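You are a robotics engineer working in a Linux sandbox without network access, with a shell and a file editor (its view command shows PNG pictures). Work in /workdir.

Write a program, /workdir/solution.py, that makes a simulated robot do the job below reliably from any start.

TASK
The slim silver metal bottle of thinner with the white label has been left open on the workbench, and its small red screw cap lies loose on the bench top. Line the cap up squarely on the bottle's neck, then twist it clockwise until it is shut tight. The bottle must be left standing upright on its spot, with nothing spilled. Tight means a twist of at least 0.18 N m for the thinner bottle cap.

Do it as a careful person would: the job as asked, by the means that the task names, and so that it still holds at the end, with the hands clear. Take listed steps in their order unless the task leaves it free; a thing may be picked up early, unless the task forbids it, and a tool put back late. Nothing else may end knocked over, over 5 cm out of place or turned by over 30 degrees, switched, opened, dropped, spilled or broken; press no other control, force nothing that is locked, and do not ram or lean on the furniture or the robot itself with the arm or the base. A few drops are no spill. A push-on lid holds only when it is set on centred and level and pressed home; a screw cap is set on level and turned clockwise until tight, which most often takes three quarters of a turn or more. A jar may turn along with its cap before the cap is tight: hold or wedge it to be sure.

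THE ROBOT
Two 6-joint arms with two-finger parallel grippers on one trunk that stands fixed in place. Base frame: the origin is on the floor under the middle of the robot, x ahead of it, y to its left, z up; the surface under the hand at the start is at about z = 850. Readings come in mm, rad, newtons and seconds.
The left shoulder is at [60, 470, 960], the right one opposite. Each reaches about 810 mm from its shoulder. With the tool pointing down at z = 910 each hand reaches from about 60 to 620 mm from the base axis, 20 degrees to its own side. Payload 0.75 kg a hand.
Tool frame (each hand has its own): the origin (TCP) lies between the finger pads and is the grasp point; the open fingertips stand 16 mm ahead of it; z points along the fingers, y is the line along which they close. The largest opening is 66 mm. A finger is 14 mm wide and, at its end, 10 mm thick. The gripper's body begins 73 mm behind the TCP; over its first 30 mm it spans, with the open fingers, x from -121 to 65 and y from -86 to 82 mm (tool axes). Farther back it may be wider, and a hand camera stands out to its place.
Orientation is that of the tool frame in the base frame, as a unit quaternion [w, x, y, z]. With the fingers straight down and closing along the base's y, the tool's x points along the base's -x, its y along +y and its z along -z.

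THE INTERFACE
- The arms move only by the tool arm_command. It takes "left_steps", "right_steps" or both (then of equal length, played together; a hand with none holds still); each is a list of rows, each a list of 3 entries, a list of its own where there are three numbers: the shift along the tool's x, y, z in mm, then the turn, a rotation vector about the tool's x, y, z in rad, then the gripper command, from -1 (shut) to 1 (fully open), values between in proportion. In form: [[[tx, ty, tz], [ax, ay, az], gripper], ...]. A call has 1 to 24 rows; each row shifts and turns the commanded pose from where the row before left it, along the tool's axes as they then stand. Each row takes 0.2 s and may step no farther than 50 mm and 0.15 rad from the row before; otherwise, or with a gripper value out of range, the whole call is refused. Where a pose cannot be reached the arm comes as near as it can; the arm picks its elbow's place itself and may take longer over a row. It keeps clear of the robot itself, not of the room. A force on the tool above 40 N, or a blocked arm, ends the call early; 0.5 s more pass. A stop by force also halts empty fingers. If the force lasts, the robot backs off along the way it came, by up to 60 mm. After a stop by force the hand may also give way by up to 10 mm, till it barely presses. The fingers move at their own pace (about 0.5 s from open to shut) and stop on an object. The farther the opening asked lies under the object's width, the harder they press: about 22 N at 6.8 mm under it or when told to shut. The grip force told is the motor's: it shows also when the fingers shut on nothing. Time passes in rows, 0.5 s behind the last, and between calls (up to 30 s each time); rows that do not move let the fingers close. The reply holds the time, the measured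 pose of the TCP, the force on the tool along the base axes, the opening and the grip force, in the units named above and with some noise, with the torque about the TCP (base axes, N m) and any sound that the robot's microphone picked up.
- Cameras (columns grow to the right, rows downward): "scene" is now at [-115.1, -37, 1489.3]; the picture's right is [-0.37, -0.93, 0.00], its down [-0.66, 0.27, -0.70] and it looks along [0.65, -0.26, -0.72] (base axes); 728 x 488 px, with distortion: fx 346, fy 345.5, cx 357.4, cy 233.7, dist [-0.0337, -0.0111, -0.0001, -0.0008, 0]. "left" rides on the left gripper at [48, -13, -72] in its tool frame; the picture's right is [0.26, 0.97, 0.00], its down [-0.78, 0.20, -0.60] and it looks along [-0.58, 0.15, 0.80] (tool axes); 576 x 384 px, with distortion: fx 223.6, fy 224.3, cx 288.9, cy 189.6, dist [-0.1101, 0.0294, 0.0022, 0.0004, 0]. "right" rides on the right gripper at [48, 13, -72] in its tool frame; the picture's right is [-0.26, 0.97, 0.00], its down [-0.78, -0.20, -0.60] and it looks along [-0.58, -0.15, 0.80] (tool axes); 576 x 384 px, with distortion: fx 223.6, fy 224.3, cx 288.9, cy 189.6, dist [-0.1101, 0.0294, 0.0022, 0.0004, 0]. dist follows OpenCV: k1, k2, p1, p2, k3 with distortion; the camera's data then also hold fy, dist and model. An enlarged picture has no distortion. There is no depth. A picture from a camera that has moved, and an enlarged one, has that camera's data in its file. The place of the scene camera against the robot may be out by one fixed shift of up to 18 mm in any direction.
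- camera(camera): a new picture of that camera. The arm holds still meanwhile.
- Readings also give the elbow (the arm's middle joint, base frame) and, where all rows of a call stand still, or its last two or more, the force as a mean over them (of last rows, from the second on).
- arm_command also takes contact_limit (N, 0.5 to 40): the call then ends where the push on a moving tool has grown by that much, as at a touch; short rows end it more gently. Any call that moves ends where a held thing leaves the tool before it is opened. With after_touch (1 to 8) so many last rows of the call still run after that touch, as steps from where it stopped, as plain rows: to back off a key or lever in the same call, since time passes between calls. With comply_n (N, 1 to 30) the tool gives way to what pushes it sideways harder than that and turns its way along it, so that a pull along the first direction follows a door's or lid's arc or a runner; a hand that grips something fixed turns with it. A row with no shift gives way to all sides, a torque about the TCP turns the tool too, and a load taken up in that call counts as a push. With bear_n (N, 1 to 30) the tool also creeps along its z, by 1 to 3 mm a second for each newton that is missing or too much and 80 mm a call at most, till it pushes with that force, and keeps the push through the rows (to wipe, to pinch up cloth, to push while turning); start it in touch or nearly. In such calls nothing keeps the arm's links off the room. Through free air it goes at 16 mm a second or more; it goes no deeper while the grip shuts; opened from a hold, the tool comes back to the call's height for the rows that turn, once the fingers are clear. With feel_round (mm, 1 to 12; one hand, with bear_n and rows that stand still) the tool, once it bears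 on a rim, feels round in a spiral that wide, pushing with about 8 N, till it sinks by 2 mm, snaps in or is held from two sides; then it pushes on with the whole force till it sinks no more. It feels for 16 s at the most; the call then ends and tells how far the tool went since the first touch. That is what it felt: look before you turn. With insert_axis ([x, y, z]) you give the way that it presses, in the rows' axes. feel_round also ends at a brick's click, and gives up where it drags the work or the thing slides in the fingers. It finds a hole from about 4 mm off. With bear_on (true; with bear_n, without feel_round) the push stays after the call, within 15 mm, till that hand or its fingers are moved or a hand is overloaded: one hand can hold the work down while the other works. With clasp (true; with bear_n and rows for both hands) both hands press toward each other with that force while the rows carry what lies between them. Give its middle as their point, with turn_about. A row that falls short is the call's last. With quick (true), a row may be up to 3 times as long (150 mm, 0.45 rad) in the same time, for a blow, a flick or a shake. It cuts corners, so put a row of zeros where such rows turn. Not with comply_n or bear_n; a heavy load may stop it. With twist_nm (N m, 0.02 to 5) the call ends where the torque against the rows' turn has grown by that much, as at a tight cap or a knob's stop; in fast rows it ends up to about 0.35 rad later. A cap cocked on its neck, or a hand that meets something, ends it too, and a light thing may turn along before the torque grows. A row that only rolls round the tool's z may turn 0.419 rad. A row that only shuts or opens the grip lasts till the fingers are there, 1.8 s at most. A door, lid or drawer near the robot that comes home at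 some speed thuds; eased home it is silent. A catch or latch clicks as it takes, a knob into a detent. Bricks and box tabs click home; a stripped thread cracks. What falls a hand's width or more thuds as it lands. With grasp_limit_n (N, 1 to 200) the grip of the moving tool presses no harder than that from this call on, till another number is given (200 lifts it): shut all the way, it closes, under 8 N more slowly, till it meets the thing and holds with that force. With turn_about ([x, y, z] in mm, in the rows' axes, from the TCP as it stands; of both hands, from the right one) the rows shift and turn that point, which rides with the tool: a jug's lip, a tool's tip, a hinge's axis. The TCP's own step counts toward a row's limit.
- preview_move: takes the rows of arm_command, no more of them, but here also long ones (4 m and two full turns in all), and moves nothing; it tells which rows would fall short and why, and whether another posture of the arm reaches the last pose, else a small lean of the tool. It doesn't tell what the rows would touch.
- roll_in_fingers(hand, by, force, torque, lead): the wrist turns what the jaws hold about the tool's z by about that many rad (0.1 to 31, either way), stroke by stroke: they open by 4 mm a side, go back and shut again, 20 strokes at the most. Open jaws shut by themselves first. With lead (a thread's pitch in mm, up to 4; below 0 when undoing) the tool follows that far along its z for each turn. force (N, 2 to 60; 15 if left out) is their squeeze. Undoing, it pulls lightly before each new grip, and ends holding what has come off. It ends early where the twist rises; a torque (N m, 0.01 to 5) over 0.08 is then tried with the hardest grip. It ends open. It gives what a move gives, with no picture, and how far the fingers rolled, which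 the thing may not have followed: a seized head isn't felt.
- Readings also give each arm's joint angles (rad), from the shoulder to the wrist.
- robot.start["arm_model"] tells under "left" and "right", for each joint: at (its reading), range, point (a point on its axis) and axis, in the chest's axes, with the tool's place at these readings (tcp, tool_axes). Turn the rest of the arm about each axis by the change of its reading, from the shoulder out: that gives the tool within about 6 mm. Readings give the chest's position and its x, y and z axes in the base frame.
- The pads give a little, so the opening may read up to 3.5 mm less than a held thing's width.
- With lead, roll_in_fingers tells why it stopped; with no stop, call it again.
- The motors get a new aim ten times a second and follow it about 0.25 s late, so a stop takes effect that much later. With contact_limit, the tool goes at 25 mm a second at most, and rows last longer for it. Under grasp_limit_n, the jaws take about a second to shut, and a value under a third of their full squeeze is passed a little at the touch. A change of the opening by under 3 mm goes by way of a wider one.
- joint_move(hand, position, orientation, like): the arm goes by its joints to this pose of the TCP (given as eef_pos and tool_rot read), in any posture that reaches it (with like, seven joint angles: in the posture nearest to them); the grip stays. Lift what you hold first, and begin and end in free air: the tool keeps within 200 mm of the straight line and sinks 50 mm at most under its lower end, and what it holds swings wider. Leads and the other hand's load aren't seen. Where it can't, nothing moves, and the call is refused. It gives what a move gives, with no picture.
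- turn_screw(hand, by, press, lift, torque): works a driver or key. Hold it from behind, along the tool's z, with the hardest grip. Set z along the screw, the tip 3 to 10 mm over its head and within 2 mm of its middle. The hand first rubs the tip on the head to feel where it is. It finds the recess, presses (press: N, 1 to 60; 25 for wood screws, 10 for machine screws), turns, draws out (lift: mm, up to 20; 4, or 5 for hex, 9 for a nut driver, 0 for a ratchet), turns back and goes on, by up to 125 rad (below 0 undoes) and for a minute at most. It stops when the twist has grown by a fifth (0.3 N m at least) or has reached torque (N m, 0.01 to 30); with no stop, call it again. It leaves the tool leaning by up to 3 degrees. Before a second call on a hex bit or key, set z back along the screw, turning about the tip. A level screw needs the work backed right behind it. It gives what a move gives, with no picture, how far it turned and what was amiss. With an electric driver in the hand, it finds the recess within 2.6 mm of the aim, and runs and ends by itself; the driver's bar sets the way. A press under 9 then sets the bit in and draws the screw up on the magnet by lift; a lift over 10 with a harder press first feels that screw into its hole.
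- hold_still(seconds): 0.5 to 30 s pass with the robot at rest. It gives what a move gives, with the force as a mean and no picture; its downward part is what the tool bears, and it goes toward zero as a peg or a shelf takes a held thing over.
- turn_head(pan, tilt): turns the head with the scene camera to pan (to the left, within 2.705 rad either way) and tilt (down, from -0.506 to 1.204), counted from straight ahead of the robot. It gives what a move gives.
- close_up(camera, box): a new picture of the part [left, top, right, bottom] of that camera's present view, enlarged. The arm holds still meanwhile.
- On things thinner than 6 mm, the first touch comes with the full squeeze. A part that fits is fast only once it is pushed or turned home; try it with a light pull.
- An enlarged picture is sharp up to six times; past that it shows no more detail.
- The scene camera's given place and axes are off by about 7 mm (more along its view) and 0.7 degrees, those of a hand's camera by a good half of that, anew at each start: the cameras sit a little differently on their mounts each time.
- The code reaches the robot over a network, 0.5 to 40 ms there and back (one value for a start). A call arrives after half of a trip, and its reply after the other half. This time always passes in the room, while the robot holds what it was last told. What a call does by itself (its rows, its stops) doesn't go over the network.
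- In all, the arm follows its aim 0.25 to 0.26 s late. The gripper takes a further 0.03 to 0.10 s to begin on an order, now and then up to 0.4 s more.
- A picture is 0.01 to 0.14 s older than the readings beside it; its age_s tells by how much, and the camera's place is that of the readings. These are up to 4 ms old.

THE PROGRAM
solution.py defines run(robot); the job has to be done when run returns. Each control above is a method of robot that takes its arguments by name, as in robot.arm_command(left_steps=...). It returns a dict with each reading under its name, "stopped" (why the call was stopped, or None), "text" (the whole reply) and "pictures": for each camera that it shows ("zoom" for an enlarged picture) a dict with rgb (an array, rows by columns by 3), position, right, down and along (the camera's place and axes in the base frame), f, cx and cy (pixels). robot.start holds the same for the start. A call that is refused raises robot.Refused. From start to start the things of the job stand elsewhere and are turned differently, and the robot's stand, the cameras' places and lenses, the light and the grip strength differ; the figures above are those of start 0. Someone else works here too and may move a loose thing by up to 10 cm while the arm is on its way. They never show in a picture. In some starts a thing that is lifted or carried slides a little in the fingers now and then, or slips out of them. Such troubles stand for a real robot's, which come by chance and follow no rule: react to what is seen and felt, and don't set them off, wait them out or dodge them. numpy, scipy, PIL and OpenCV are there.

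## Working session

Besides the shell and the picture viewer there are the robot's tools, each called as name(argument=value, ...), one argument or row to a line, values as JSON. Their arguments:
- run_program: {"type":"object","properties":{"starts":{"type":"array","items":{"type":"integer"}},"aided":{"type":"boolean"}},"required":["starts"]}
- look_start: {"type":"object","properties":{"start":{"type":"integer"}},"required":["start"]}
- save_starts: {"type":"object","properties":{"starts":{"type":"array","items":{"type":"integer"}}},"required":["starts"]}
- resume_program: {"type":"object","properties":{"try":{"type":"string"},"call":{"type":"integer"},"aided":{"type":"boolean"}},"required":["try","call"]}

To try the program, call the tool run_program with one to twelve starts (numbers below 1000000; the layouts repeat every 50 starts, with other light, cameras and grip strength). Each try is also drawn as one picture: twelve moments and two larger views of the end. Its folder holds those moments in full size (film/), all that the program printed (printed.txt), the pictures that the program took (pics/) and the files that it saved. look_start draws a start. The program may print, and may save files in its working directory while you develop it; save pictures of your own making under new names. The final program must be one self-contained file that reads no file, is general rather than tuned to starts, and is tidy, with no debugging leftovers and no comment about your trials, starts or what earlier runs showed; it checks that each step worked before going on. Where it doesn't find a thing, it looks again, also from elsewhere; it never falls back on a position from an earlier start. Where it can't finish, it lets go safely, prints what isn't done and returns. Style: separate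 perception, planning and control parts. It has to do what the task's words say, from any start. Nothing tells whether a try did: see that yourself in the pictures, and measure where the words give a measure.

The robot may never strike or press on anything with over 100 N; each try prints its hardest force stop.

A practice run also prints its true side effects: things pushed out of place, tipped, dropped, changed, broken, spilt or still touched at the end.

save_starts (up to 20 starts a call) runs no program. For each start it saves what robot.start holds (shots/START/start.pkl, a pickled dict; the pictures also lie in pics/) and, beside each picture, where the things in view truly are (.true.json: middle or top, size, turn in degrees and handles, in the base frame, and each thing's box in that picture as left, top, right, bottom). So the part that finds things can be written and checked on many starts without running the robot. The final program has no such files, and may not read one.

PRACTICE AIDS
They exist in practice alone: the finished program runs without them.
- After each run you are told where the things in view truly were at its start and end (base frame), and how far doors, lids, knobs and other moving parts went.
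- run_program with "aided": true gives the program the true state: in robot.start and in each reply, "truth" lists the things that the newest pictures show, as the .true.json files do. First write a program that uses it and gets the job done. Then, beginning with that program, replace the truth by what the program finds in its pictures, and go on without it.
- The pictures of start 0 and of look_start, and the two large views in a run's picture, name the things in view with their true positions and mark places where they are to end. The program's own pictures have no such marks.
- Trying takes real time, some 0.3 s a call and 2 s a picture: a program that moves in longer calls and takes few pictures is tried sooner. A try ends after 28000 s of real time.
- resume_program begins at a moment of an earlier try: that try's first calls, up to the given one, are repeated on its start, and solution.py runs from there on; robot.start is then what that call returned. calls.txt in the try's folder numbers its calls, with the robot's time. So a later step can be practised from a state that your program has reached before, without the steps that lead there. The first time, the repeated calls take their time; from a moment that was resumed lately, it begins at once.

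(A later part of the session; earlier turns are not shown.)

```bash
cd /workdir; F() { grep -v "truth thinner bottle \[\|hold_bottle\|carry\|lower \|shut right\|False p\|park" $1; }; echo == 31; F runs/025_start31/trace.txt | sed -n '/INJECTED/,$p' | grep -B14 -A1 "neck is not" | head -52 | cut -c1-170; echo == 29;  F runs/025_start29/trace.txt | grep -v BOTTLE | sed -n '/INJECTED/,$p' | head -60 | cut -c1-200
```

```text
== 31
[138 t=155] close_bottle/wait_at/bring
     [139] CAP sup 0.85 merit 255 p [360.2 292.7 902.3] tilt [-2.7  1.8] d [-0.1  0.2  0.2]
     held [-0.3  0.3  4.7] [-0.3 -0.9]
[140 t=155] close_bottle/wait_at
[140 t=155] close_bottle/wait_at/bring
     [141] CAP sup 0.86 merit 253 p [360.5 292.6 902.6] tilt [-2.6  1.9] d [ 0.3 -0.1  0.3]
     held [-0.1  0.2  4.4] [-0.3 -1. ]
[142 t=155] close_bottle/seat
     [142] truth thinner bottle cap [361.0, 300.0, 915.0] tilt 0 yaw -68.0
     [143] truth thinner bottle cap [362.0, 300.0, 1043.0] tilt 3 yaw -68.0
     [145] truth thinner bottle cap [350.0, 160.0, 1045.0] tilt 2 yaw -88.0
     [147] CAP sup 0.94 merit 153 p [ 347.5  151.1 1050.7] tilt [-3.7  1.6] d [-0.3  0.3 -1.5]
     held [-0.5  0.5  5.9] [-0.1 -0.2]
     [147] BOTTLE sup 0.19 merit -57 p [318.3  93.4 986.5] tilt [-1.7  2.4] d [-42.8 -12.2  -3.5]
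Trying again: the neck is not where it was expected.
[148 t=162] recover
--
     [151] truth thinner bottle cap [361.0, 300.0, 897.0] tilt 0 yaw -69.0
     [153] CAP sup 0.84 merit 253 p [359.3 293.4 902.4] tilt [-3.  2.] d [-0.2  0.2 -0.3]
     held [-0.9  0.6  6.2] [-0.4 -0.5]
[154 t=168] close_bottle/wait_at
[154 t=168] close_bottle/wait_at/bring
     [155] CAP sup 0.84 merit 255 p [359.7 293.4 902.4] tilt [-2.6  2.3] d [ 0.4 -0.  -0. ]
     held [-0.6  0.3  6.3] [-0.4 -1. ]
[156 t=168] close_bottle/seat
     [156] truth thinner bottle cap [361.0, 300.0, 915.0] tilt 0 yaw -69.0
     [157] truth thinner bottle cap [360.0, 299.0, 1043.0] tilt 3 yaw -69.0
     [159] truth thinner bottle cap [351.0, 159.0, 1046.0] tilt 2 yaw -88.0
     [161] CAP sup 0.93 merit 152 p [ 348.   150.4 1052. ] tilt [-3.8  2. ] d [-0.3 -0.2  0.2]
     held [-0.5  0.6  6.1] [-0.5 -0.2]
     [161] BOTTLE sup 0.18 merit -50 p [337.7  73.9 989.6] tilt [-3.4  2.4] d [-23.4 -31.7  -0.4]
Trying again: the neck is not where it was expected.
[162 t=174] let_go
--
     [282] BOTTLE sup 0.62 merit 381 p [359.  106.6 984.5] tilt [-4.7  3.7] d [ 0.1 -0.1  0.1]
     [285] BOTTLE sup 0.59 merit 288 p [358.6 106.9 984.5] tilt [-4.7  3.7] d [-0.5  0.3  0.1]
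[286 t=316] close_bottle/wait_at
[286 t=316] close_bottle/wait_at/bring
     [286] truth thinner bottle cap [359.0, 301.0, 893.0] tilt 0 yaw -65.0
     [288] CAP sup 0.87 merit 254 p [358.2 294.  898.6] tilt [-0.8  1. ] d [-0.7  0.7 -1. ]
     held [0.  0.4 5.8] [ 1.3 -1.7]
[289 t=317] close_bottle/seat
     [289] truth thinner bottle cap [360.0, 301.0, 912.0] tilt 0 yaw -64.0
     [290] truth thinner bottle cap [359.0, 301.0, 1044.0] tilt 4 yaw -65.0
     [292] truth thinner bottle cap [349.0, 161.0, 1043.0] tilt 2 yaw -86.0
     [294] CAP sup 0.94 merit 150 p [ 346.1  151.8 1048.9] tilt [-3.8  2.2] d [ 0.6 -0.6 -0.4]
     held [ 0.7 -0.   6.3] [ 0.8 -0.8]
     [294] BOTTLE sup 0.18 merit -47 p [333.7  74.5 988.6] tilt [-2.9  3.1] d [-24.8 -32.4  -1.6]
Trying again: the neck is not where it was expected.
[295 t=323] let_go
--
     [469] BOTTLE sup 0.62 merit 312 p [363.2 104.2 984.6] tilt [-4.7  3.7] d [ 0.1  0.2 -0.3]
== 29
Trying again: INJECTED DROP 6.
[90 t=101] recover
[96 t=113] close_bottle
[97 t=113] close_bottle/fetch_cap
     [99] find cap at [458.4 263.  859. ]: True p [447.5 271.4 862.7] axis [-0.53, 0.85, -0.02] | up, down, rim, other rim: 0.27/-62 0.22/-145 0.79/85 0.78/83
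[100 t=114] close_bottle/fetch_cap/survey_cap/look_along
     [103] find cap at [426.7 271.6 859. ]: True p [433.2 259.6 857. ] axis [0.51, -0.86, -0.04] | up, down, rim, other rim: 0.35/-68 0.29/-172 0.76/204 0.88/193
[104 t=123] close_bottle/fetch_cap/spot_cap
     [107] CAP sup 0.81 merit 430 p [444.6 262.7 860.1] tilt [ 29.  -49.4] d [ 0.1  0.9 -6.3]
[109 t=134] close_bottle/fetch_cap/pick
     [111] CAP sup 0.84 merit 419 p [440.4 257.  863.8] tilt [ 28.5 -49.7] d [-4.2 -5.7  3.7]
     [114] CAP sup 0.74 merit 452 p [440.2 256.4 865.6] tilt [ 28.4 -49.8] d [-0.2 -0.6  1.7]
     [121] CAP sup 0.73 merit 478 p [439.9 255.7 865.9] tilt [ 28.6 -49.6] d [-0.3 -0.7  0.3]
     [125] truth thinner bottle cap [420.0, 268.0, 868.0] tilt 89 yaw 41.0
     shut left 16.7 22.4
Trying again: the fingers did not close on the cap.
[126 t=147] recover
[131 t=155] close_bottle
[132 t=155] close_bottle/fetch_cap
     [134] find cap at [450.4 261.2 859. ]: True p [435.5 267.5 864.9] axis [-0.58, 0.81, -0.03] | up, down, rim, other rim: 0.27/-60 0.23/-136 0.85/103 0.71/82
[135 t=156] close_bottle/fetch_cap/survey_cap/look_along
     [138] find cap at [418.8 269.6 859. ]: True p [426.1 257.8 857.2] axis [0.56, -0.83, -0.04] | up, down, rim, other rim: 0.35/-67 0.28/-187 0.75/195 0.88/188
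[139 t=165] close_bottle/fetch_cap/spot_cap
     [142] CAP sup 0.79 merit 418 p [436.4 260.7 859.2] tilt [ 32.2 -47.4] d [ 0.9 -0.8 -7.3]
[144 t=173] close_bottle/fetch_cap/pick
     [147] CAP sup 0.85 merit 425 p [431.6 255.2 864. ] tilt [ 31.7 -47.7] d [-4.8 -5.4  4.8]
     [150] CAP sup 0.75 merit 471 p [431.6 254.2 865.8] tilt [ 31.6 -47.8] d [-0.1 -1.   1.8]
     [153] CAP sup 0.75 merit 492 p [431.6 253.6 865.7] tilt [ 31.7 -47.7] d [ 0.1 -0.6 -0. ]
     [156] truth thinner bottle cap [396.0, 250.0, 866.0] tilt 90 yaw -61.0
     shut left 0.0 17.2
Trying again: the fingers did not close on the cap.
[157 t=184] let_go
     [157] truth thinner bottle cap [385.0, 239.0, 866.0] tilt 90 yaw -113.0
     [158] truth thinner bottle cap [384.0, 242.0, 866.0] tilt 90 yaw -117.0
[175 t=206] let_go/withdraw
[178 t=213] close_bottle
[203 t=238] close_bottle/fetch_cap
     [205] find cap at [415.2 237.3 859. ]: True p [398.8 240.  863.4] axis [-0.87, 0.49, -0.03] | up, down, rim, other rim: 0.28/-60 0.17/-181 0.87/119 0.76/108
[206 t=240] close_bottle/fetch_cap/survey_cap/look_along
     [209] find cap at [397.1 237.3 859. ]: True p [384.5 245.1 862.9] axis [-0.86, 0.51, -0.01] | up, down, rim, other rim: 0.28/-93 0.29/-172 0.85/172 0.72/166
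[210 t=246] close_bottle/fetch_cap/spot_cap
     [214] CAP sup 0.56 merit 224 p [384.8 253.8 861.4] tilt [-49.3  29.1] d [-2. -0. -5.]
[216 t=261] close_bottle/fetch_cap/pick
     [218] CAP sup 0.85 merit 392 p [378.8 247.  863.5] tilt [-48.8  30. ] d [-6.  -6.8  2.1]
     [221] CAP sup 0.81 merit 515 p [379.  246.1 864.3] tilt [-48.8  30.1] d [ 0.2 -0.9  0.7]
     [227] CAP sup 0.84 merit 587 p [378.9 245.9 865.7] tilt [-48.7  30.1] d [-0.1 -0.3  1.4]
     shut left 33.2 22.1
     [233] truth thinner bottle cap [383.0, 242.0, 907.0] tilt 90 yaw -116.0
     [235] CAP sup 0.95 merit 432 p [378.6 245.9 906. ] tilt [-48.7  30.1] d [-0.8  0.2  0.8]
     held [-6.4 -0.8  4.1] [-56.3 -10.7]
[236 t=276] close_bottle/tip_over
[236 t=276] close_bottle/tip_over/bring
     [236] truth thinner bottle cap [401.0, 426.0, 902.0] tilt 90 yaw -89.0
     [238] truth thinner bottle cap [400.0, 426.0, 901.0] tilt 93 yaw -146.0
     [241] CAP sup 0.92 merit 415 p [396.4 432.5 899.5] tilt [-29.1  49.4] d [ 0.   0.1 -0.5]
     held [-6.5 -0.8  4.6] [-56.3 -10.4]
     [242] truth thinner bottle cap [402.0, 420.0, 884.0] tilt 43 yaw 168.0
     [243] truth thinner bottle cap [402.0, 421.0, 865.0] tilt 43 yaw 168.0
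     [247] truth thinner bottle cap [403.0, 423.0, 856.0] tilt 0 yaw 158.0
[253 t=311] close_bottle/fetch_cap
```

```bash
cd /workdir; F() { grep -v "truth thinner bottle \[\|hold_bottle\|carry\|lower \|shut right\|False p\|park" $1; }; F runs/025_start32/trace.txt | grep -v BOTTLE | grep -B8 -A32 INJECTED | cut -c1-200
```

```text
     [114] CAP sup 0.93 merit 202 p [ 327.   134.9 1031.2] tilt [-1.1 -0.8] d [-0.4  0.3  0.3]
     held [-0.6  0.2  4.3] [-0.6  0.1]
     [115] truth thinner bottle cap [327.0, 134.0, 1013.0] tilt 1 yaw -82.0
     [116] truth thinner bottle cap [325.0, 135.0, 1010.0] tilt 1 yaw -82.0
     [119] CAP sup 0.92 merit 204 p [ 326.7  134.4 1018. ] tilt [-0.6 -1. ] d [0.1 0.3 0. ]
     held [-0.8  0.1  4.3] [-0.4 -0. ]
     [120] truth thinner bottle cap [332.0, 113.0, 1008.0] tilt 1 yaw -82.0
     [121] truth thinner bottle cap [331.0, 113.0, 1000.0] tilt 0 yaw -82.0
Trying again: INJECTED DROP 9.
[123 t=137] recover
[123 t=137] close_bottle
[124 t=137] close_bottle/take_on_neck
[124 t=137] close_bottle/take_on_neck/spot_cap
     [124] truth thinner bottle cap [331.0, 114.0, 1017.0] tilt 1 yaw -81.0
     [125] truth thinner bottle cap [332.0, 113.0, 1038.0] tilt 2 yaw -81.0
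     [127] truth thinner bottle cap [363.0, 105.0, 1050.0] tilt 14 yaw -79.0
     [129] CAP sup 0.25 merit -15 p [ 361.1  118.3 1017. ] tilt [-1.7 -0.1] d [ 5.2  5.1 15.1]
Trying again: the cap is not where it was expected.
[130 t=141] recover
     [130] truth thinner bottle cap [363.0, 105.0, 1047.0] tilt 14 yaw -79.0
     [131] note: heard: thud
     [131] truth thinner bottle cap [667.0, 161.0, 869.0] tilt 108 yaw 146.0
     [132] truth thinner bottle cap [776.0, 165.0, 867.0] tilt 90 yaw -179.0
[135 t=152] close_bottle
[136 t=152] close_bottle/fetch_cap
     [219] find cap at [791.5 170.6 859. ]: True p [785.2 161.9 864. ] axis [0.0, -1.0, -0.01] | up, down, rim, other rim: 0.29/-56 0.24/-131 0.76/104 0.76/83
[220 t=312] close_bottle/fetch_cap/survey_cap/look_along
     settle left 12 calls, miss [  36.9 -179.3   83.7] within 5.0
Trying again: the left arm does not settle.
[233 t=368] recover
[238 t=377] close_bottle
[239 t=377] close_bottle/fetch_cap
     [283] find cap at [792.  170.5 859. ]: True p [785.4 161.8 864.1] axis [0.0, -1.0, -0.01] | up, down, rim, other rim: 0.28/-59 0.27/-116 0.76/107 0.77/86
[284 t=464] close_bottle/fetch_cap/survey_cap/look_along
     settle left 12 calls, miss [  35.4 -174.9   79.1] within 5.0
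Trying again: the left arm does not settle.
[297 t=536] let_go
[303 t=546] let_go/withdraw
[306 t=552] close_bottle
[333 t=581] close_bottle/fetch_cap
     [377] find cap at [792.2 171.1 859. ]: True p [785.4 162.  863.8] axis [0.0, -1.0, -0.01] | up, down, rim, other rim: 0.29/-56 0.25/-130 0.76/105 0.76/84
```

```bash
cd /workdir && ls && wc -l src/* && cat src/10_geometry.py src/20_view.py src/25_fit.py
```

```text
__pycache__
build.sh
dev
pics
runs
shots
solution.py
src
start0
view
  119 src/10_geometry.py
   86 src/20_view.py
  211 src/25_fit.py
   96 src/30_models.py
   64 src/33_find.py
  131 src/37_plan.py
  206 src/40_control.py
  269 src/45_hands.py
  194 src/50_job.py
   97 src/90_rec.py
 1473 total
import functools

import cv2
import numpy as np
from scipy import ndimage, optimize
from scipy.spatial.transform import Rotation

UP = np.array([0.0, 0.0, 1.0])
DOWNWARD = np.diag([-1.0, 1.0, -1.0])


def unit(v):
    v = np.asarray(v, float)
    return v / np.linalg.norm(v, axis=-1, keepdims=True)


def rot(vector):
    return Rotation.from_rotvec(vector).as_matrix()


def rotvec(matrix):
    return Rotation.from_matrix(matrix).as_rotvec()


def swing(a, b):
    """The smallest rotation that takes direction a to direction b."""
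    axis = np.cross(unit(a), unit(b))
    return rot(axis / max(np.linalg.norm(axis), 1e-12) * angle(a, b))


def angle(a, b):
    return float(np.arctan2(np.linalg.norm(np.cross(a, b)), np.dot(a, b)))


class Pose:
    """A rigid transform: position p in mm and axes R as columns."""

    def __init__(self, p, R):
        self.p, self.R = np.array(p, float), np.array(R, float)

    def __matmul__(self, other):
        return Pose(self.p + self.R @ other.p, self.R @ other.R)

    def inverse(self):
        return Pose(-self.R.T @ self.p, self.R.T)

    def apply(self, points):
        return np.asarray(points, float) @ self.R.T + self.p

    def shifted(self, by):
        return Pose(self.p + by, self.R)

    def toward(self, other, part):
        return Pose(self.p + part * (other.p - self.p), self.R @ rot(part * rotvec(self.R.T @ other.R)))


def upright(point):
    return Pose(point, np.eye(3))


def flat_distance(a, b):
    return float(np.hypot(*(np.asarray(a)[:2] - np.asarray(b)[:2])))


class Chain:
    """Kinematics of one arm, from the model that the robot gives."""

    JOINTS = [0, 1, 3, 4, 5, 6]

    def __init__(self, start, side):
        model = start["arm_model"][side]
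        chest = np.array(start["chest position"], float)
        self.at = np.array(model["at"])[self.JOINTS]
        self.points = np.array(model["point"])[self.JOINTS] + chest
        self.axes = unit(np.array(model["axis"])[self.JOINTS])
        self.limits = np.array(model["range"])[self.JOINTS]
        self.tool = Pose(model["tcp"] + chest, rot(rotvec(np.array(model["tool_axes"]).T)))
        self.shoulder = self.points[1]

    def forward(self, q):
        """The tool's pose and the Jacobian at joint angles q."""
        frame, axes, points = Pose(np.zeros(3), np.eye(3)), [], []
        for axis, point, R in zip(self.axes, self.points, rot(self.axes * (q - self.at)[:, None])):
            axes.append(frame.R @ axis)
            points.append(frame.apply(point))
            frame = frame @ Pose(point - R @ point, R)
        tool = frame @ self.tool
        return tool, np.vstack([np.cross(axes, tool.p - np.array(points)).T, np.array(axes).T])

    def inverse(self, pose, seed):
        """The joint angles nearest to seed that bring the tool to pose."""
        q = np.array(seed, float)
        weight = np.array([1, 1, 1, 200, 200, 200.0])
        for _ in range(60):
            tool, J = self.forward(q)
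            error = weight * np.r_[pose.p - tool.p, rotvec(pose.R @ tool.R.T)]
            J = weight[:, None] * J
            step = np.linalg.solve(J.T @ J + 4.0 * np.eye(6), J.T @ error)
            q += step * min(1.0, 0.3 / max(np.abs(step).max(), 1e-9))
            if np.abs(step).max() < 1e-5:
                break
        return q

    def heading(self, point):
        """The direction from the shoulder to a point, as an angle about the vertical."""
        return float(np.arctan2(point[1] - self.shoulder[1], point[0] - self.shoulder[0]))

    def posture(self, pose):
        """Joint angles for a pose, with the elbow up and the forearm not rolled."""
        heading = self.heading(pose.p)
        roll = np.arctan2(pose.R[1, 1], pose.R[0, 1]) - np.pi / 2 - heading
        wrist = [0.0, -0.8 - 2.0 * pose.R[2, 2], (roll + np.pi) % (2 * np.pi) - np.pi]
        return self.inverse(pose, [*self.inverse(pose, [-heading, 0.2, 1.8, *wrist])[:3], *wrist])

    def reaches(self, pose):
        """Whether the pose is in easy reach: no joint at its end, and the elbow still bent."""
        q = self.posture(pose)
        inside = ((q > self.limits[:, 0] + 0.1) & (q < self.limits[:, 1] - 0.1)).all() and q[2] > 0.4
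        return bool(inside and np.linalg.norm(self.forward(q)[0].p - pose.p) < 1.0)


def sample(image, pixels):
    grid = pixels.reshape(len(pixels), -1, 2).astype(np.float32)
    values = cv2.remap(image, grid, None, cv2.INTER_LINEAR, borderMode=cv2.BORDER_REPLICATE)
    return values.reshape(pixels.shape[:-1] + (-1,))


class View:
    """A picture with its camera."""

    def __init__(self, picture):
        self.rgb = np.asarray(picture["rgb"])
        axes = np.stack([picture["right"], picture["down"], picture["along"]], 1)
        self.pose = Pose(picture["position"], rot(rotvec(axes)))
        self.focal = np.array([picture["f"], picture.get("fy", picture["f"])], float)
        self.centre = np.array([picture["cx"], picture["cy"]], float)
        self.dist = np.array(picture.get("dist", np.zeros(5)), float)
        self.size = np.array(self.rgb.shape[1::-1])
        self.tones = np.log(self.rgb.astype(np.float32) + 40)
        self.free = np.pad(np.ones(self.size[::-1] - 6, np.float32), 3)
        self._fields = {}

    def edges(self):
        """Each pixel's edge direction, as a doubled angle. Its length is near 1 on a sharp edge and near 0 elsewhere."""
        smooth = cv2.GaussianBlur(self.tones, (0, 0), 1.0)
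        gx, gy = (cv2.Sobel(smooth, cv2.CV_32F, *order) / 8 for order in ((1, 0), (0, 1)))
        xx, xy, yy = (gx * gx).sum(2), (gx * gy).sum(2), (gy * gy).sum(2)
        slope, phi = np.sqrt(xx + yy), 0.5 * np.arctan2(2 * xy, xx - yy)
        pixels, across = np.dstack(np.indices(slope.shape)[::-1]), 3 * np.dstack([np.cos(phi), np.sin(phi)])
        beside = sample(slope, pixels + across) + sample(slope, pixels - across)
        sharpness = np.clip(2 - beside / (slope[..., None] + 1e-4), 0, 1)
        return np.dstack([xx - yy, 2 * xy]) / (xx + yy + 0.02 ** 2)[..., None] * sharpness

    def agreement(self, pixels, normals, blur):
        """How well the picture's edges run along the given ones, from -1 to 1."""
        if blur not in self._fields:
            self._fields[blur] = cv2.GaussianBlur(self.edges, (0, 0), blur)
        found, nx, ny = sample(self._fields[blur], pixels), normals[..., 0], normals[..., 1]
        return found[..., 0] * (nx * nx - ny * ny) + found[..., 1] * 2 * nx * ny

    def _distort(self, xy):
        k1, k2, p1, p2, k3 = self.dist
        x, y = xy[..., 0], xy[..., 1]
        r2 = np.minimum(x * x + y * y, 4.0)
        gain = 1 + r2 * (k1 + r2 * (k2 + r2 * k3))
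        return np.stack([x * gain + 2 * p1 * x * y + p2 * (r2 + 2 * x * x),
                         y * gain + p1 * (r2 + 2 * y * y) + 2 * p2 * x * y], -1)

    def project(self, points):
        """Pixels of points in the base frame."""
        local = (np.asarray(points, float) - self.pose.p) @ self.pose.R
        return self._distort(local[..., :2] / np.maximum(local[..., 2:], 1e-3)) * self.focal + self.centre

    def shows(self, pixels):
        """Whether these pixels lie in the part of the picture that is not blocked."""
        return sample(self.free, pixels)[..., 0] > 0.99

    def block(self, points):
        """Leave out the part of the picture that a convex body with these corners covers."""
        hull = cv2.convexHull(np.clip(self.project(points), -9000, 9000).round().astype(np.int32))
        cv2.fillConvexPoly(self.free, hull, 0.0)

    def rays(self, pixels):
        """Directions in the base frame of these pixels."""
        seen = (np.asarray(pixels, float) - self.centre) / self.focal
        xy = seen.copy()
        for _ in range(20):
            xy += seen - self._distort(xy)
        return unit(np.concatenate([xy, np.ones_like(xy[..., :1])], -1) @ self.pose.R.T)

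    def on_plane(self, pixels, z):
        """Where these pixels lie on a level plane."""
        rays = self.rays(pixels)
        return self.pose.p + rays * (z - self.pose.p[2]) / np.minimum(rays[..., 2:], -1e-3)

    def box_around(self, point, radius):
        """A box for a close-up that holds a ball about the point."""
        middle = self.project(point)
        ball = point + radius * np.vstack([self.pose.R.T[:2], -self.pose.R.T[:2]])
        reach = np.abs(self.project(ball) - middle).max(0)
        aspect = self.size / self.size[1]
        half = np.clip((reach / aspect).max(), self.size[1] / 12, self.size[1] / 2) * aspect
        middle = np.clip(middle, half, self.size - half)
        return [int(round(v)) for v in (*(middle - half), *(middle + half))]


CHANCE = 0.25


def circle(radius, z, spacing):
    phi = np.linspace(0, 2 * np.pi, int(2 * np.pi * radius / spacing), endpoint=False)
    outward = np.stack([np.cos(phi), np.sin(phi), 0 * phi], 1)
    return radius * outward + z * UP, np.cross(UP, outward) * spacing


def line(a, b, spacing):
    way = np.subtract(b, a)
    count = max(1, int(np.linalg.norm(way) / spacing))
    return a + (np.arange(count)[:, None] + 0.5) / count * way, np.tile(way / count, (count, 1))


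def joined(parts):
    return tuple(map(np.vstack, zip(*parts)))


class Shape:
    """A thing's edges, as points and the steps between them."""

    def __init__(self, parts=()):
        self.parts = list(parts)

    def outline(self, eye):
        """The edges that show from the eye."""
        return joined(self.parts)

    def marks(self, view, pose):
        """What else in the picture speaks for a pose, in pixels of edge."""
        return 0.0

    def rivals(self, view, pose):
        """Rows of poses that are easily taken for this one."""
        return []


class Lathe(Shape):
    """A solid of revolution about z. The profile runs as (radius, z) from the foot to the top."""

    def __init__(self, profile, spacing, parts=()):
        super().__init__(parts)
        self.profile, self.spacing = np.array(profile, float), spacing
        self.radius = self.profile[:, 0].max()
        run = unit(np.diff(self.profile, axis=0))
        self.normals = np.vstack([[0, -1], np.stack([run[:, 1], -run[:, 0]], 1), [0, 1]])

    def hides(self, points, eye):
        """Whether the solid lies between the eye and each point."""
        r, z = self.profile.T
        ways = np.linspace(1.0, np.sqrt(np.ptp(z) + self.radius), 24)[:, None] ** 2
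        samples = points[:, None] + unit(eye - points)[:, None] * ways
        inside = np.hypot(samples[..., 0], samples[..., 1]) < np.interp(samples[..., 2], z, r) - 0.3
        return (inside & (samples[..., 2] > z[0] + 0.3) & (samples[..., 2] < z[-1] - 0.3)).any(1)

    def outline(self, eye):
        away, bearing = max(np.hypot(eye[0], eye[1]), 1e-6), np.arctan2(eye[1], eye[0])
        parts = list(self.parts)
        for k, (r, z) in enumerate(self.profile):
            points, steps = circle(r, z, self.spacing)
            below, above = [nr * (points[:, :2] @ eye[:2] / r - r) + nz * (eye[2] - z) > 0
                            for nr, nz in self.normals[k:k + 2]]
            parts.append((points[below != above], steps[below != above]))
        for (r0, z0), (r1, z1), (nr, nz) in zip(self.profile, self.profile[1:], self.normals[1:]):
            cosine = (nr * r0 + nz * (z0 - eye[2])) / (nr * away)
            for phi in bearing + np.arccos(cosine) * np.array([-1, 1]) if abs(cosine) < 1 else ():
                ends = [[r * np.cos(phi), r * np.sin(phi), z] for r, z in ((r0, z0), (r1, z1))]
                parts.append(line(*ends, self.spacing))
        points, steps = joined(parts)
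        shown = ~self.hides(points, eye)
        return points[shown], steps[shown]


class Cup(Lathe):
    """A solid of revolution that is open at its foot, and hollow up to a floor given as (radius, z)."""

    def __init__(self, profile, spacing, floor):
        super().__init__(profile, spacing)
        self.rim, self.floor = circle(*self.profile[0], spacing), circle(*floor, spacing)

    def outline(self, eye):
        (radius, foot), points = self.profile[0], self.floor[0]
        if eye[2] >= foot:
            return super().outline(eye)
        through = points + (eye - points) * (foot - points[:, 2:]) / (eye[2] - points[:, 2:])
        inside = np.hypot(through[:, 0], through[:, 1]) < radius - 0.5
        near = self.rim[0][:, :2] @ eye[:2] > radius ** 2
        return joined([super().outline(eye), [part[inside] for part in self.floor], [part[near] for part in self.rim]])


def drawn(view, points, steps):
    """Pixels, normals and lengths in the picture of edge points."""
    pixels = view.project(points)
    along = (view.project(points + 0.05 * steps) - pixels) / 0.05 + 1e-9
    return pixels, unit(along)[..., ::-1] * [1, -1], np.linalg.norm(along, axis=-1)


def nearest_edges(view, pixels, normals, reach):
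    """How far along each normal the best edge lies, and its contrast."""
    offsets = np.arange(-reach - 3, reach + 3.01, 0.5)
    along = (normals[:, ::-1] * [1, -1])[:, None, None] * np.arange(-2, 2.1)[:, None]
    strip = pixels[:, None, None] + normals[:, None, None] * offsets[:, None, None] + along
    profile = sample(view.tones, strip).mean(2)
    slope = np.linalg.norm(ndimage.gaussian_filter1d(profile, 1.6, axis=1, order=1, mode="nearest"), axis=2) * 2
    peak = (slope[:, 1:-1] >= slope[:, :-2]) & (slope[:, 1:-1] > slope[:, 2:]) & (np.abs(offsets[1:-1]) <= reach)
    merit = np.sqrt(slope[:, 1:-1]) * peak * np.exp(-(offsets[1:-1] / reach) ** 2)
    best, rows = merit.argmax(1) + 1, np.arange(len(pixels))
    before, top, after = (slope[rows, best + k] for k in (-1, 0, 1))
    fine = np.clip(0.5 * (before - after) / np.minimum(before - 2 * top + after, -1e-6), -1, 1)
    return offsets[best] + 0.5 * fine, top * peak.any(1)


class Guess:
    """A pose that is good to about shift mm and turn rad."""

    def __init__(self, pose, shift, turn):
        self.pose, self.spread = pose, np.r_[np.broadcast_to(shift, 3), np.broadcast_to(turn, 3)]

    def drift(self, pose):
        return np.r_[pose.p - self.pose.p, rotvec(pose.R @ self.pose.R.T)]


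class Fit:
    """A shape's pose, fitted to the edges of a picture from a start.

    support tells how well the outline, which is length pixels long, agrees with the picture; merit ranks rival fits.
    """

    def __init__(self, view, shape, guess, start, reaches=(5, 3, 2, 2)):
        self.view, self.shape, self.pose = view, shape, start
        self.support, self.length, self.merit = 0.0, 0.0, -np.inf
        points, pixels, normals, lengths = self._outline()
        for reach in reaches:
            if len(points) < 12:
                return
            moved = view.project(points[:, None] + 0.05 * np.eye(3)) - pixels[:, None]
            slope = (moved * normals[:, None]).sum(2) / 0.05
            J = np.hstack([slope, np.cross(points - self.pose.p, slope)])
            offset, contrast = nearest_edges(view, pixels, normals, reach)
            trust, step = np.minimum(lengths / 3, 1) * contrast ** 2 / (contrast ** 2 + 0.02 ** 2), np.zeros(6)
            pull = guess.drift(self.pose) / guess.spread ** 2
            for scale in np.array([1.0, 0.6, 0.4, 0.3, 0.3]) * reach:
                weight = trust / (1 + ((offset - J @ step) / scale) ** 2) ** 2 / (1 + scale ** 2)
                step = np.linalg.solve(J.T @ (J * weight[:, None]) + np.diag(guess.spread ** -2),
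                                       J.T @ (weight * offset) - pull)
            self.pose = Pose(self.pose.p + step[:3], rot(step[3:]) @ self.pose.R)
            points, pixels, normals, lengths = self._outline()
        if len(points) >= 12:
            self.support = float(np.average(view.agreement(pixels, normals, 0.6), weights=lengths))
            self.length = float(lengths.sum())
            self.merit = ((self.support - CHANCE) * self.length + shape.marks(view, self.pose)
                          - 2 * ((guess.drift(self.pose) / guess.spread) ** 2).sum())

    def _outline(self):
        points, steps = self.shape.outline(self.pose.inverse().apply(self.view.pose.p))
        points = self.pose.apply(points)
        pixels, normals, lengths = drawn(self.view, points, steps @ self.pose.R.T)
        return [values[self.view.shows(pixels)] for values in (points, pixels, normals, lengths)]


def best_of(fits):
    return max(fits, key=lambda fit: fit.merit)


class Template:
    """A few outline points of a shape, to try many poses near one pose quickly."""

    def __init__(self, view, shape, pose, count=80):
        points, steps = (part @ pose.R.T for part in shape.outline(pose.inverse().apply(view.pose.p)))
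        pixels, normals, lengths = drawn(view, pose.p + points, steps)
        run = np.cumsum(np.minimum(lengths, 8) * np.where(view.shows(pixels), 1.0, 0.3))
        even = np.searchsorted(run, np.linspace(0, run[-1], count + 2)[1:-1])
        self.view, self.pose, self.points, self.normals = view, pose, points[even], normals[even]

    def moved(self, move):
        return Pose(self.pose.p + move[:3], rot(move[3:]) @ self.pose.R)

    def best(self, moves, blur, count, apart=2.5):
        """The best of these moves (shift and turn), whose outlines lie so many pixels apart, with their scores."""
        pixels = self.view.project(self.points @ rot(-moves[:, 3:]) + (self.pose.p + moves[:, :3])[:, None])
        shown = self.view.shows(pixels)
        scores = (self.view.agreement(pixels, self.normals, blur) * shown).mean(1)
        rest, chosen = np.argsort(-scores)[:1000], []
        across = np.einsum("mpk,pk->mp", pixels, self.normals)
        while len(rest) and len(chosen) < count:
            chosen.append(rest[0])
            rest = rest[np.abs(across[rest] - across[rest[0]]) @ shown[rest[0]] > apart * shown[rest[0]].sum()]
        return moves[chosen], scores[chosen]


def search(view, shape, guess, hints=()):
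    """The best fit of a shape near a guess. Hints are further poses to start from."""
    template, random = Template(view, shape, guess.pose), np.random.default_rng(0)
    moves = random.normal(size=(int(2000 + 600 * guess.spread[:3].max()), 6)) * guess.spread
    for blur, count, scatter in ((4.0, 60, 0.25), (2.5, 30, 0.1)):
        moves = np.repeat(template.best(moves, blur, count)[0], 40, 0)
        moves += random.normal(size=moves.shape) * guess.spread * scatter
    fits = [Fit(view, shape, guess, template.moved(move)) for move in template.best(moves, 1.5, 6)[0]]
    fits += [Fit(view, shape, guess, start, (12, 8, 5, 3, 2, 2)) for start in (guess.pose, *hints)]
    for _ in range(2):
        best = best_of(fits)
        template = Template(view, shape, best.pose)
        for shifts in shape.rivals(view, best.pose):
            moves = template.best(np.hstack([shifts, 0 * shifts]), 2.5, 2)[0]
            fits += [Fit(view, shape, guess, template.moved(move), (8, 5, 3, 2, 2)) for move in moves]
        if best_of(fits).merit < best.merit + 10:
            break
    return best_of(fits)
```

```bash
cd /workdir && cat src/30_models.py src/33_find.py src/37_plan.py
```

```text
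BENCH_Z = 850.0
BOTTLE_AREA = np.array([[170.0, -330.0], [650.0, 330.0]])
CAP_AREA = np.array([[170.0, -330.0], [800.0, 1100.0]])
FULL_OPENING = 66.0
TIP_Z = 16.0
BOTTLE_HEIGHT = 140.0
CAP_RADIUS, CAP_HEIGHT, SKIRT_DEPTH = 16.45, 12.0, 25.0


class Bottle(Lathe):
    """The bottle up to its neck, with a top of its own. Its origin is the middle of its mouth."""

    BODY = [(28.4, -BOTTLE_HEIGHT), (30, -138.4), (30, -40), (14.1, -15)]
    LABEL_Z, LABEL_HALF_ANGLE = (-55.5, -120.0), 1.18

    def __init__(self, top, parts=()):
        super().__init__(self.BODY + top, 1.0, parts)
        x, y = self.radius * np.cos(self.LABEL_HALF_ANGLE), self.radius * np.sin(self.LABEL_HALF_ANGLE)
        rims = joined(circle(self.radius, z, 2.5) for z in self.LABEL_Z)
        sides = [line(*(np.array([x, side, z]) for z in self.LABEL_Z), 4.0) for side in (-y, y)]
        self.label = joined([[part[rims[0][:, 0] > x] for part in rims], *sides])

    def marks(self, view, pose):
        """The edges of the label, whichever way it faces."""
        turns = rot(np.arange(0, 2 * np.pi, 0.03)[:, None] * UP) @ pose.R.T
        points, steps, outward = (part @ turns for part in (*self.label, unit(self.label[0] * [1, 1, 0])))
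        pixels, normals, lengths = drawn(view, points + pose.p, steps)
        facing = (unit(view.pose.p - pose.p - points) * outward).sum(-1) > 0.25
        return ((view.agreement(pixels, normals, 0.6) - CHANCE) * lengths * facing * view.shows(pixels)).sum(1).max()

    def rivals(self, view, pose):
        """Shifts that widen the outline to one side: the label's edge passes for the side of a farther bottle."""
        to_eye = view.pose.p - pose.apply([0, 0, -25])
        side = unit(np.cross(pose.R[:, 2], to_eye)) * self.radius
        by, rise = (grid.reshape(-1, 1) for grid in np.meshgrid(np.arange(3.0, 45.0, 0.7), np.linspace(-0.4, 0.4, 13)))
        return [by * (unit(to_eye + way) + rise * UP) for way in (-side, side)]


BOTTLE = Bottle([(14.1, 0)], [circle(13.0, 0.0, 0.6)])
CLOSED_BOTTLE = Bottle([(14.1, -13), (CAP_RADIUS, -12.9), (CAP_RADIUS, 11), (15.5, 12)])

# The cap's origin is the middle of its top. Its thin skirt does not show while it lies top up on the bench.
CAP = Cup([(CAP_RADIUS, -SKIRT_DEPTH), (CAP_RADIUS, -1), (15.5, 0)], 0.6, floor=(15.8, -11))
LYING_CAP = Lathe([(CAP_RADIUS, -CAP_HEIGHT), (CAP_RADIUS, -1), (15.5, 0)], 0.6)


def is_top_up(cap):
    return cap.R[2, 2] > 0.7


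def is_on_rim(cap):
    return abs(cap.R[2, 2]) < 0.7


def cap_shape(cap):
    """How the cap looks where it rests."""
    return LYING_CAP if is_top_up(cap) and cap.p[2] < BENCH_Z + BOTTLE_HEIGHT / 2 else CAP


def footing(cap):
    """The place on which the cap rests, with z pointing up from it."""
    axis = cap.R[:, 2]
    up = unit(UP - axis * axis[2]) if is_on_rim(cap) else axis * np.sign(axis[2])
    return Pose(cap.p - axis * CAP_HEIGHT / 2 - up * (CAP_RADIUS if is_on_rim(cap) else CAP_HEIGHT / 2), swing(UP, up))


def levelled(cap):
    """The cap's pose as it must be on the level bench."""
    base = footing(cap)
    return upright([*base.p[:2], BENCH_Z]) @ base.inverse() @ cap


def finger_edges(opening):
    """The edges of both fingertips that a hand's camera sees against the background, in the tool frame."""
    parts = []
    for side in (-1, 1):
        near, far = (np.array([x, side * opening / 2, TIP_Z]) for x in (8.5, -1.1))
        back = near + [0, side * 1.74, 0]
        far_way, back_way = np.array([-0.345, side * 0.091, -1]), np.array([0.203, side * 0.425, -1])
        parts += [line(near + 0.12 * (far - near), near + 0.88 * (far - near), 0.7),
                  line(far + far_way, far + 28 * far_way, 0.7), line(back + back_way, back + 22 * back_way, 0.7)]
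    return Shape(parts)


def finger_hull(opening, side, margin=1.0):
    """Corners of a convex body that holds one finger, in the tool frame."""
    return np.array([[x, side * (opening / 2 + out), TIP_Z - back] for back in (-margin, 15, 35, 55)
                     for x in (-1.1 - 0.345 * back - margin, 8.5 + 0.203 * back + margin)
                     for out in (0.091 * back - margin, 1.74 + 0.425 * back + margin)])


def cap_hull(margin=1.0):
    """Corners of a convex body that holds the cap with its skirt."""
    return np.vstack([circle(CAP_RADIUS + margin, z, 3.0)[0] for z in (margin, -SKIRT_DEPTH - margin)])


def redness(view):
    """How much redder than most of the picture each pixel is."""
    red, green, blue = cv2.GaussianBlur(view.rgb.astype(np.float32), (0, 0), 0.8).transpose(2, 0, 1)
    share = (red - np.maximum(green, blue)) / (red + green + 30)
    return share - np.median(share)


def red_spots(view, floor):
    """The places just over a level floor at which the picture is red over about the size of the cap."""
    _, _, stats, _ = cv2.connectedComponentsWithStats(((redness(view) > 0.12) * view.free).astype(np.uint8))
    corners, extents = stats[1:, :2], stats[1:, 2:4]
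    spots = view.on_plane(corners + (extents - 1) / 2, floor + 0.75 * CAP_HEIGHT)
    sizes = extents * ((spots - view.pose.p) @ view.pose.R[:, 2:]) / (2 * CAP_RADIUS * view.focal)
    whole = (corners > 5) & (corners + extents < view.size - 5)
    on_bench = (spots[:, :2] > CAP_AREA[0]) & (spots[:, :2] < CAP_AREA[1])
    return spots[((sizes > 0.5) & (sizes < 2.2) & whole & on_bench).all(1)]


def cap_at(view, spot, floor, axes):
    """A guess for a cap with these axes that rests on a level floor and shows at a spot."""
    cap = Pose(spot, axes)
    cap = cap.shifted(UP * (floor - footing(cap).p[2]))
    middle = cap.apply(UP * cap_shape(cap).profile[0, 1] / 2)
    cap = cap.shifted(view.on_plane(view.project(spot), middle[2]) - middle)
    return Guess(cap, 6.0, (0.04, 0.04, 0.25 if is_on_rim(cap) else 0.04))


def find_cap(view, spot):
    """The pose of the cap if it is what a slanted close-up shows at a spot of the bench, else None."""
    on_rim = [rot(UP * heading) @ rot([0, np.pi / 2, 0]) for heading in np.arange(8) * np.pi / 4]
    guesses = [cap_at(view, spot, BENCH_Z, axes) for axes in (np.eye(3), DOWNWARD, *on_rim)]
    fits = [search(view, cap_shape(guess.pose), guess) for guess in guesses]
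    fit = max(fits, key=lambda fit: (fit.support - 0.5) * fit.length)
    return levelled(fit.pose) if fit.support > 0.63 else None


def shows_cap_on_neck(view, bottle):
    """Whether the picture is red where the near side of a cap on the bottle's neck would be."""
    side = np.vstack([circle(CAP_RADIUS, z, 2.0)[0] for z in (2, 5, 8)])
    near = unit(side[:, :2]) @ unit(bottle.inverse().apply(view.pose.p)[:2]) > 0.4
    return np.mean(sample(redness(view), view.project(bottle.apply(side[near]))) > 0.1) > 0.3


def find_bottle(view, shape):
    """The pose of the bottle that stands on the bench, or None."""
    cell, peaks = 60.0, []
    moves = np.array([[x, y, 0, 0, 0, 0] for x in np.arange(-30.0, 30, 3) for y in np.arange(-30.0, 30, 3)])
    for x in np.arange(*BOTTLE_AREA[:, 0], cell):
        for y in np.arange(*BOTTLE_AREA[:, 1], cell):
            template = Template(view, shape, upright([x + cell / 2, y + cell / 2, BENCH_Z + BOTTLE_HEIGHT]))
            (move,), (score,) = template.best(moves, 2.0, 1)
            peaks.append((score, template.moved(move)))
    peaks.sort(key=lambda peak: -peak[0])
    fit = best_of(search(view, shape, Guess(pose, 4.0, 0.015)) for _, pose in peaks[:3])
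    middle = view.on_plane(view.project(fit.pose.apply([0, 0, -BOTTLE_HEIGHT / 2])), BENCH_Z + BOTTLE_HEIGHT / 2)
    return upright(middle + UP * BOTTLE_HEIGHT / 2) if fit.support > 0.38 else None


def track(view, shape, guess, hints=(), least=0.4):
    """The pose of a thing that should be near the guess, or None if the picture does not show it there."""
    fit = search(view, shape, guess, hints)
    return fit.pose if fit.support >= least else None


GRIP_BELOW_MOUTH = 64.0
START_ROLL, END_ROLL = 2.7, -2.75
THREAD_LEAD = 0.6
CLEARANCE = 35.0

# A grip on the cap is the wrist's roll and the hand's lean about the closing line.
PLAIN_GRIP = (START_ROLL, 0.0)
TIPPING_GRIP = (2.4, -0.87)
HAND_BODY = np.array([[x, y, z] for x in (-121, 65) for y in (-86, 86) for z in (-73, -160)], float)
HAND_CORNERS = np.vstack([HAND_BODY, finger_hull(FULL_OPENING, -1), finger_hull(FULL_OPENING, 1)])


def waist(bottle):
    """The point of the bottle's axis at which it is held."""
    return bottle.apply([0, 0, -GRIP_BELOW_MOUTH])


def bottle_grip(chain, bottle, back=0.0, lift=0.0):
    """The tool's pose for a grip from the side, drawn back and lifted by so much."""
    up = bottle.R[:, 2]
    ahead = unit(np.cross(up, np.cross(waist(bottle) - chain.shoulder, up)))
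    axes = np.stack([-up, np.cross(up, ahead), ahead], 1) @ rot([0, 0.1, 0])
    return Pose(waist(bottle) + up * lift + ahead * (5 - back), axes)


def standoff(chain, bottle):
    """How far the hand can draw back from the bottle."""
    return next((back for back in range(110, 55, -10) if chain.reaches(bottle_grip(chain, bottle, back, 20))), 55)


def carried(chain, thing, place):
    """A thing's pose once the arm has swung it level to a place."""
    turn = rot(UP * (chain.heading(place) - chain.heading(thing.p)))
    return Pose([*place[:2], thing.p[2]], turn @ thing.R)


def hand_down(chain, thing, roll):
    """The tool's axes when it points down a thing's axis with this roll of the wrist."""
    return swing(UP, thing.R[:, 2]) @ rot(UP * (roll + chain.heading(thing.p))) @ DOWNWARD


def cap_grips(chain, cap):
    """The ways to take the cap, best first. One that is not top up is taken with its top away from the camera."""
    if is_top_up(cap):
        return [PLAIN_GRIP, (2.2, 0.0), (1.7, 0.0), (0.0, 0.0), (START_ROLL, 0.12), (START_ROLL, 0.25),
                (0.0, -0.3), (0.0, -0.45), (0.0, -0.6)]
    if is_on_rim(cap):
        top = rot(-UP * chain.heading(cap.p)) @ cap.R[:, 2]
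        roll = np.clip(np.arctan2(top[1], top[0]), -2.9, 2.9)
        return [(roll, 0.0), (roll, -0.3 * np.cos(roll))]
    return [(roll, 0.5) for roll in (1.6, 2.2, 1.0, 0.0, -1.6)]


def cap_grip(chain, cap, grip, height):
    """The tool's pose with its fingertips so high above the deepest hold on the resting cap."""
    (roll, lean), base = grip, footing(cap)
    axes = hand_down(chain, base, roll) @ rot([0, lean, 0])
    tips = base.apply(UP * (height + 11 * abs(np.sin(lean)) + 4 * is_on_rim(cap)))
    return Pose(tips - axes @ [1, 0, TIP_Z], axes)


def end_view(chain, cap, height):
    """A roll of the wrist and a pose of the tool from which the hand's camera sees one end of a cap on its rim."""
    roll = cap_grips(chain, cap)[0][0]
    poses = [(roll, cap_grip(chain, cap, (roll, 0.0), height)) for roll in (roll, roll - np.sign(roll) * np.pi)]
    poses = [(roll, pose.shifted(160 * pose.R[:, 0])) for roll, pose in poses if abs(roll) <= 2.9]
    return min(poses, key=lambda item: abs(flat_distance(item[1].p, chain.shoulder) - 400))


def cap_tipped(chain, base, held):
    """The tool's pose that stands the cap on a base with its top turned as far upward as the hand can lean."""
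    roll, lean = TIPPING_GRIP
    axes = hand_down(chain, base, roll) @ rot([0, lean, 0])
    edges = held.apply(np.vstack([circle(CAP_RADIUS, z, 2.0)[0] for z in (0, -CAP_HEIGHT)])) @ axes.T
    return Pose(base.p - edges[np.argmin(edges @ base.R[:, 2])], axes)


def cap_over(chain, base, held, roll, height, aside=0.0):
    """The tool's pose that holds the cap squarely so high above a base, and so far away from the hand's camera."""
    axes = hand_down(chain, base, roll)
    axes = swing(axes @ held.R[:, 2], base.R[:, 2]) @ axes
    return Pose(base.apply([0, 0, CAP_HEIGHT + height]) - axes @ (held.p + [aside, 0, 0]), axes)


def within_reach(chain, pose):
    """The pose, drawn toward the shoulder as far as needed."""
    inward = unit((chain.shoulder - pose.p) * [1, 1, 0])
    return next((near for near in (pose.shifted(inward * by) for by in range(0, 200, 8)) if chain.reaches(near)), pose)


def is_square(held, depth, tilt):
    """Whether the cap sits deep enough and straight enough in the fingers."""
    return held.p[2] < depth and abs(held.p[0]) < 5 and angle(held.R[:, 2], -UP) < tilt


def gap(a, b):
    """The distance between two convex bodies, seen from above. It is negative where they overlap."""
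    phi = np.linspace(0, 2 * np.pi, 72, endpoint=False)
    ways = np.stack([np.cos(phi), np.sin(phi)])
    return float(((a[:, :2] @ ways).min(0) - (b[:, :2] @ ways).max(0)).max())


def choose_cap_grip(left, right, cap, bottle, clearance):
    """The best way to take the cap that keeps clear of the bottle, its holder and the arm's own foot, or None."""
    obstacles = [bottle.apply(circle(BOTTLE.radius, -GRIP_BELOW_MOUTH, 8.0)[0]),
                 bottle_grip(right, bottle).apply(HAND_CORNERS), left.shoulder + circle(70.0, 0.0, 20.0)[0]]
    poses = {grip: cap_grip(left, cap, grip, 20) for grip in cap_grips(left, cap)}
    reachable = [grip for grip, pose in poses.items() if left.reaches(pose)]
    for grip in reachable:
        hand = poses[grip].apply(HAND_CORNERS)
        swept = np.vstack([hand, hand + [0, 150, 0]])
        if grip[1] == reachable[0][1] and min(gap(swept, obstacle) for obstacle in obstacles) >= clearance:
            return grip
    return None


def place_aside(left, right, cap, bottle):
    """The nearest place for the bottle that leaves room to take the cap, or None."""
    for by in range(20, 400, 20):
        moved = carried(right, bottle, bottle.p - [0, by, 0])
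        if right.reaches(bottle_grip(right, moved)) and choose_cap_grip(left, right, cap, moved, CLEARANCE + 25):
            return moved.p
    return None


def meeting_place(chain, spot, cap):
    """A place near the bottle's and the cap's own, where this arm reaches the neck from above."""
    ahead = min((spot[0] + cap[0]) / 2, 380.0) - chain.shoulder[0]
    return chain.shoulder + [ahead, -np.sqrt(475.0 ** 2 - ahead ** 2), 0]
```

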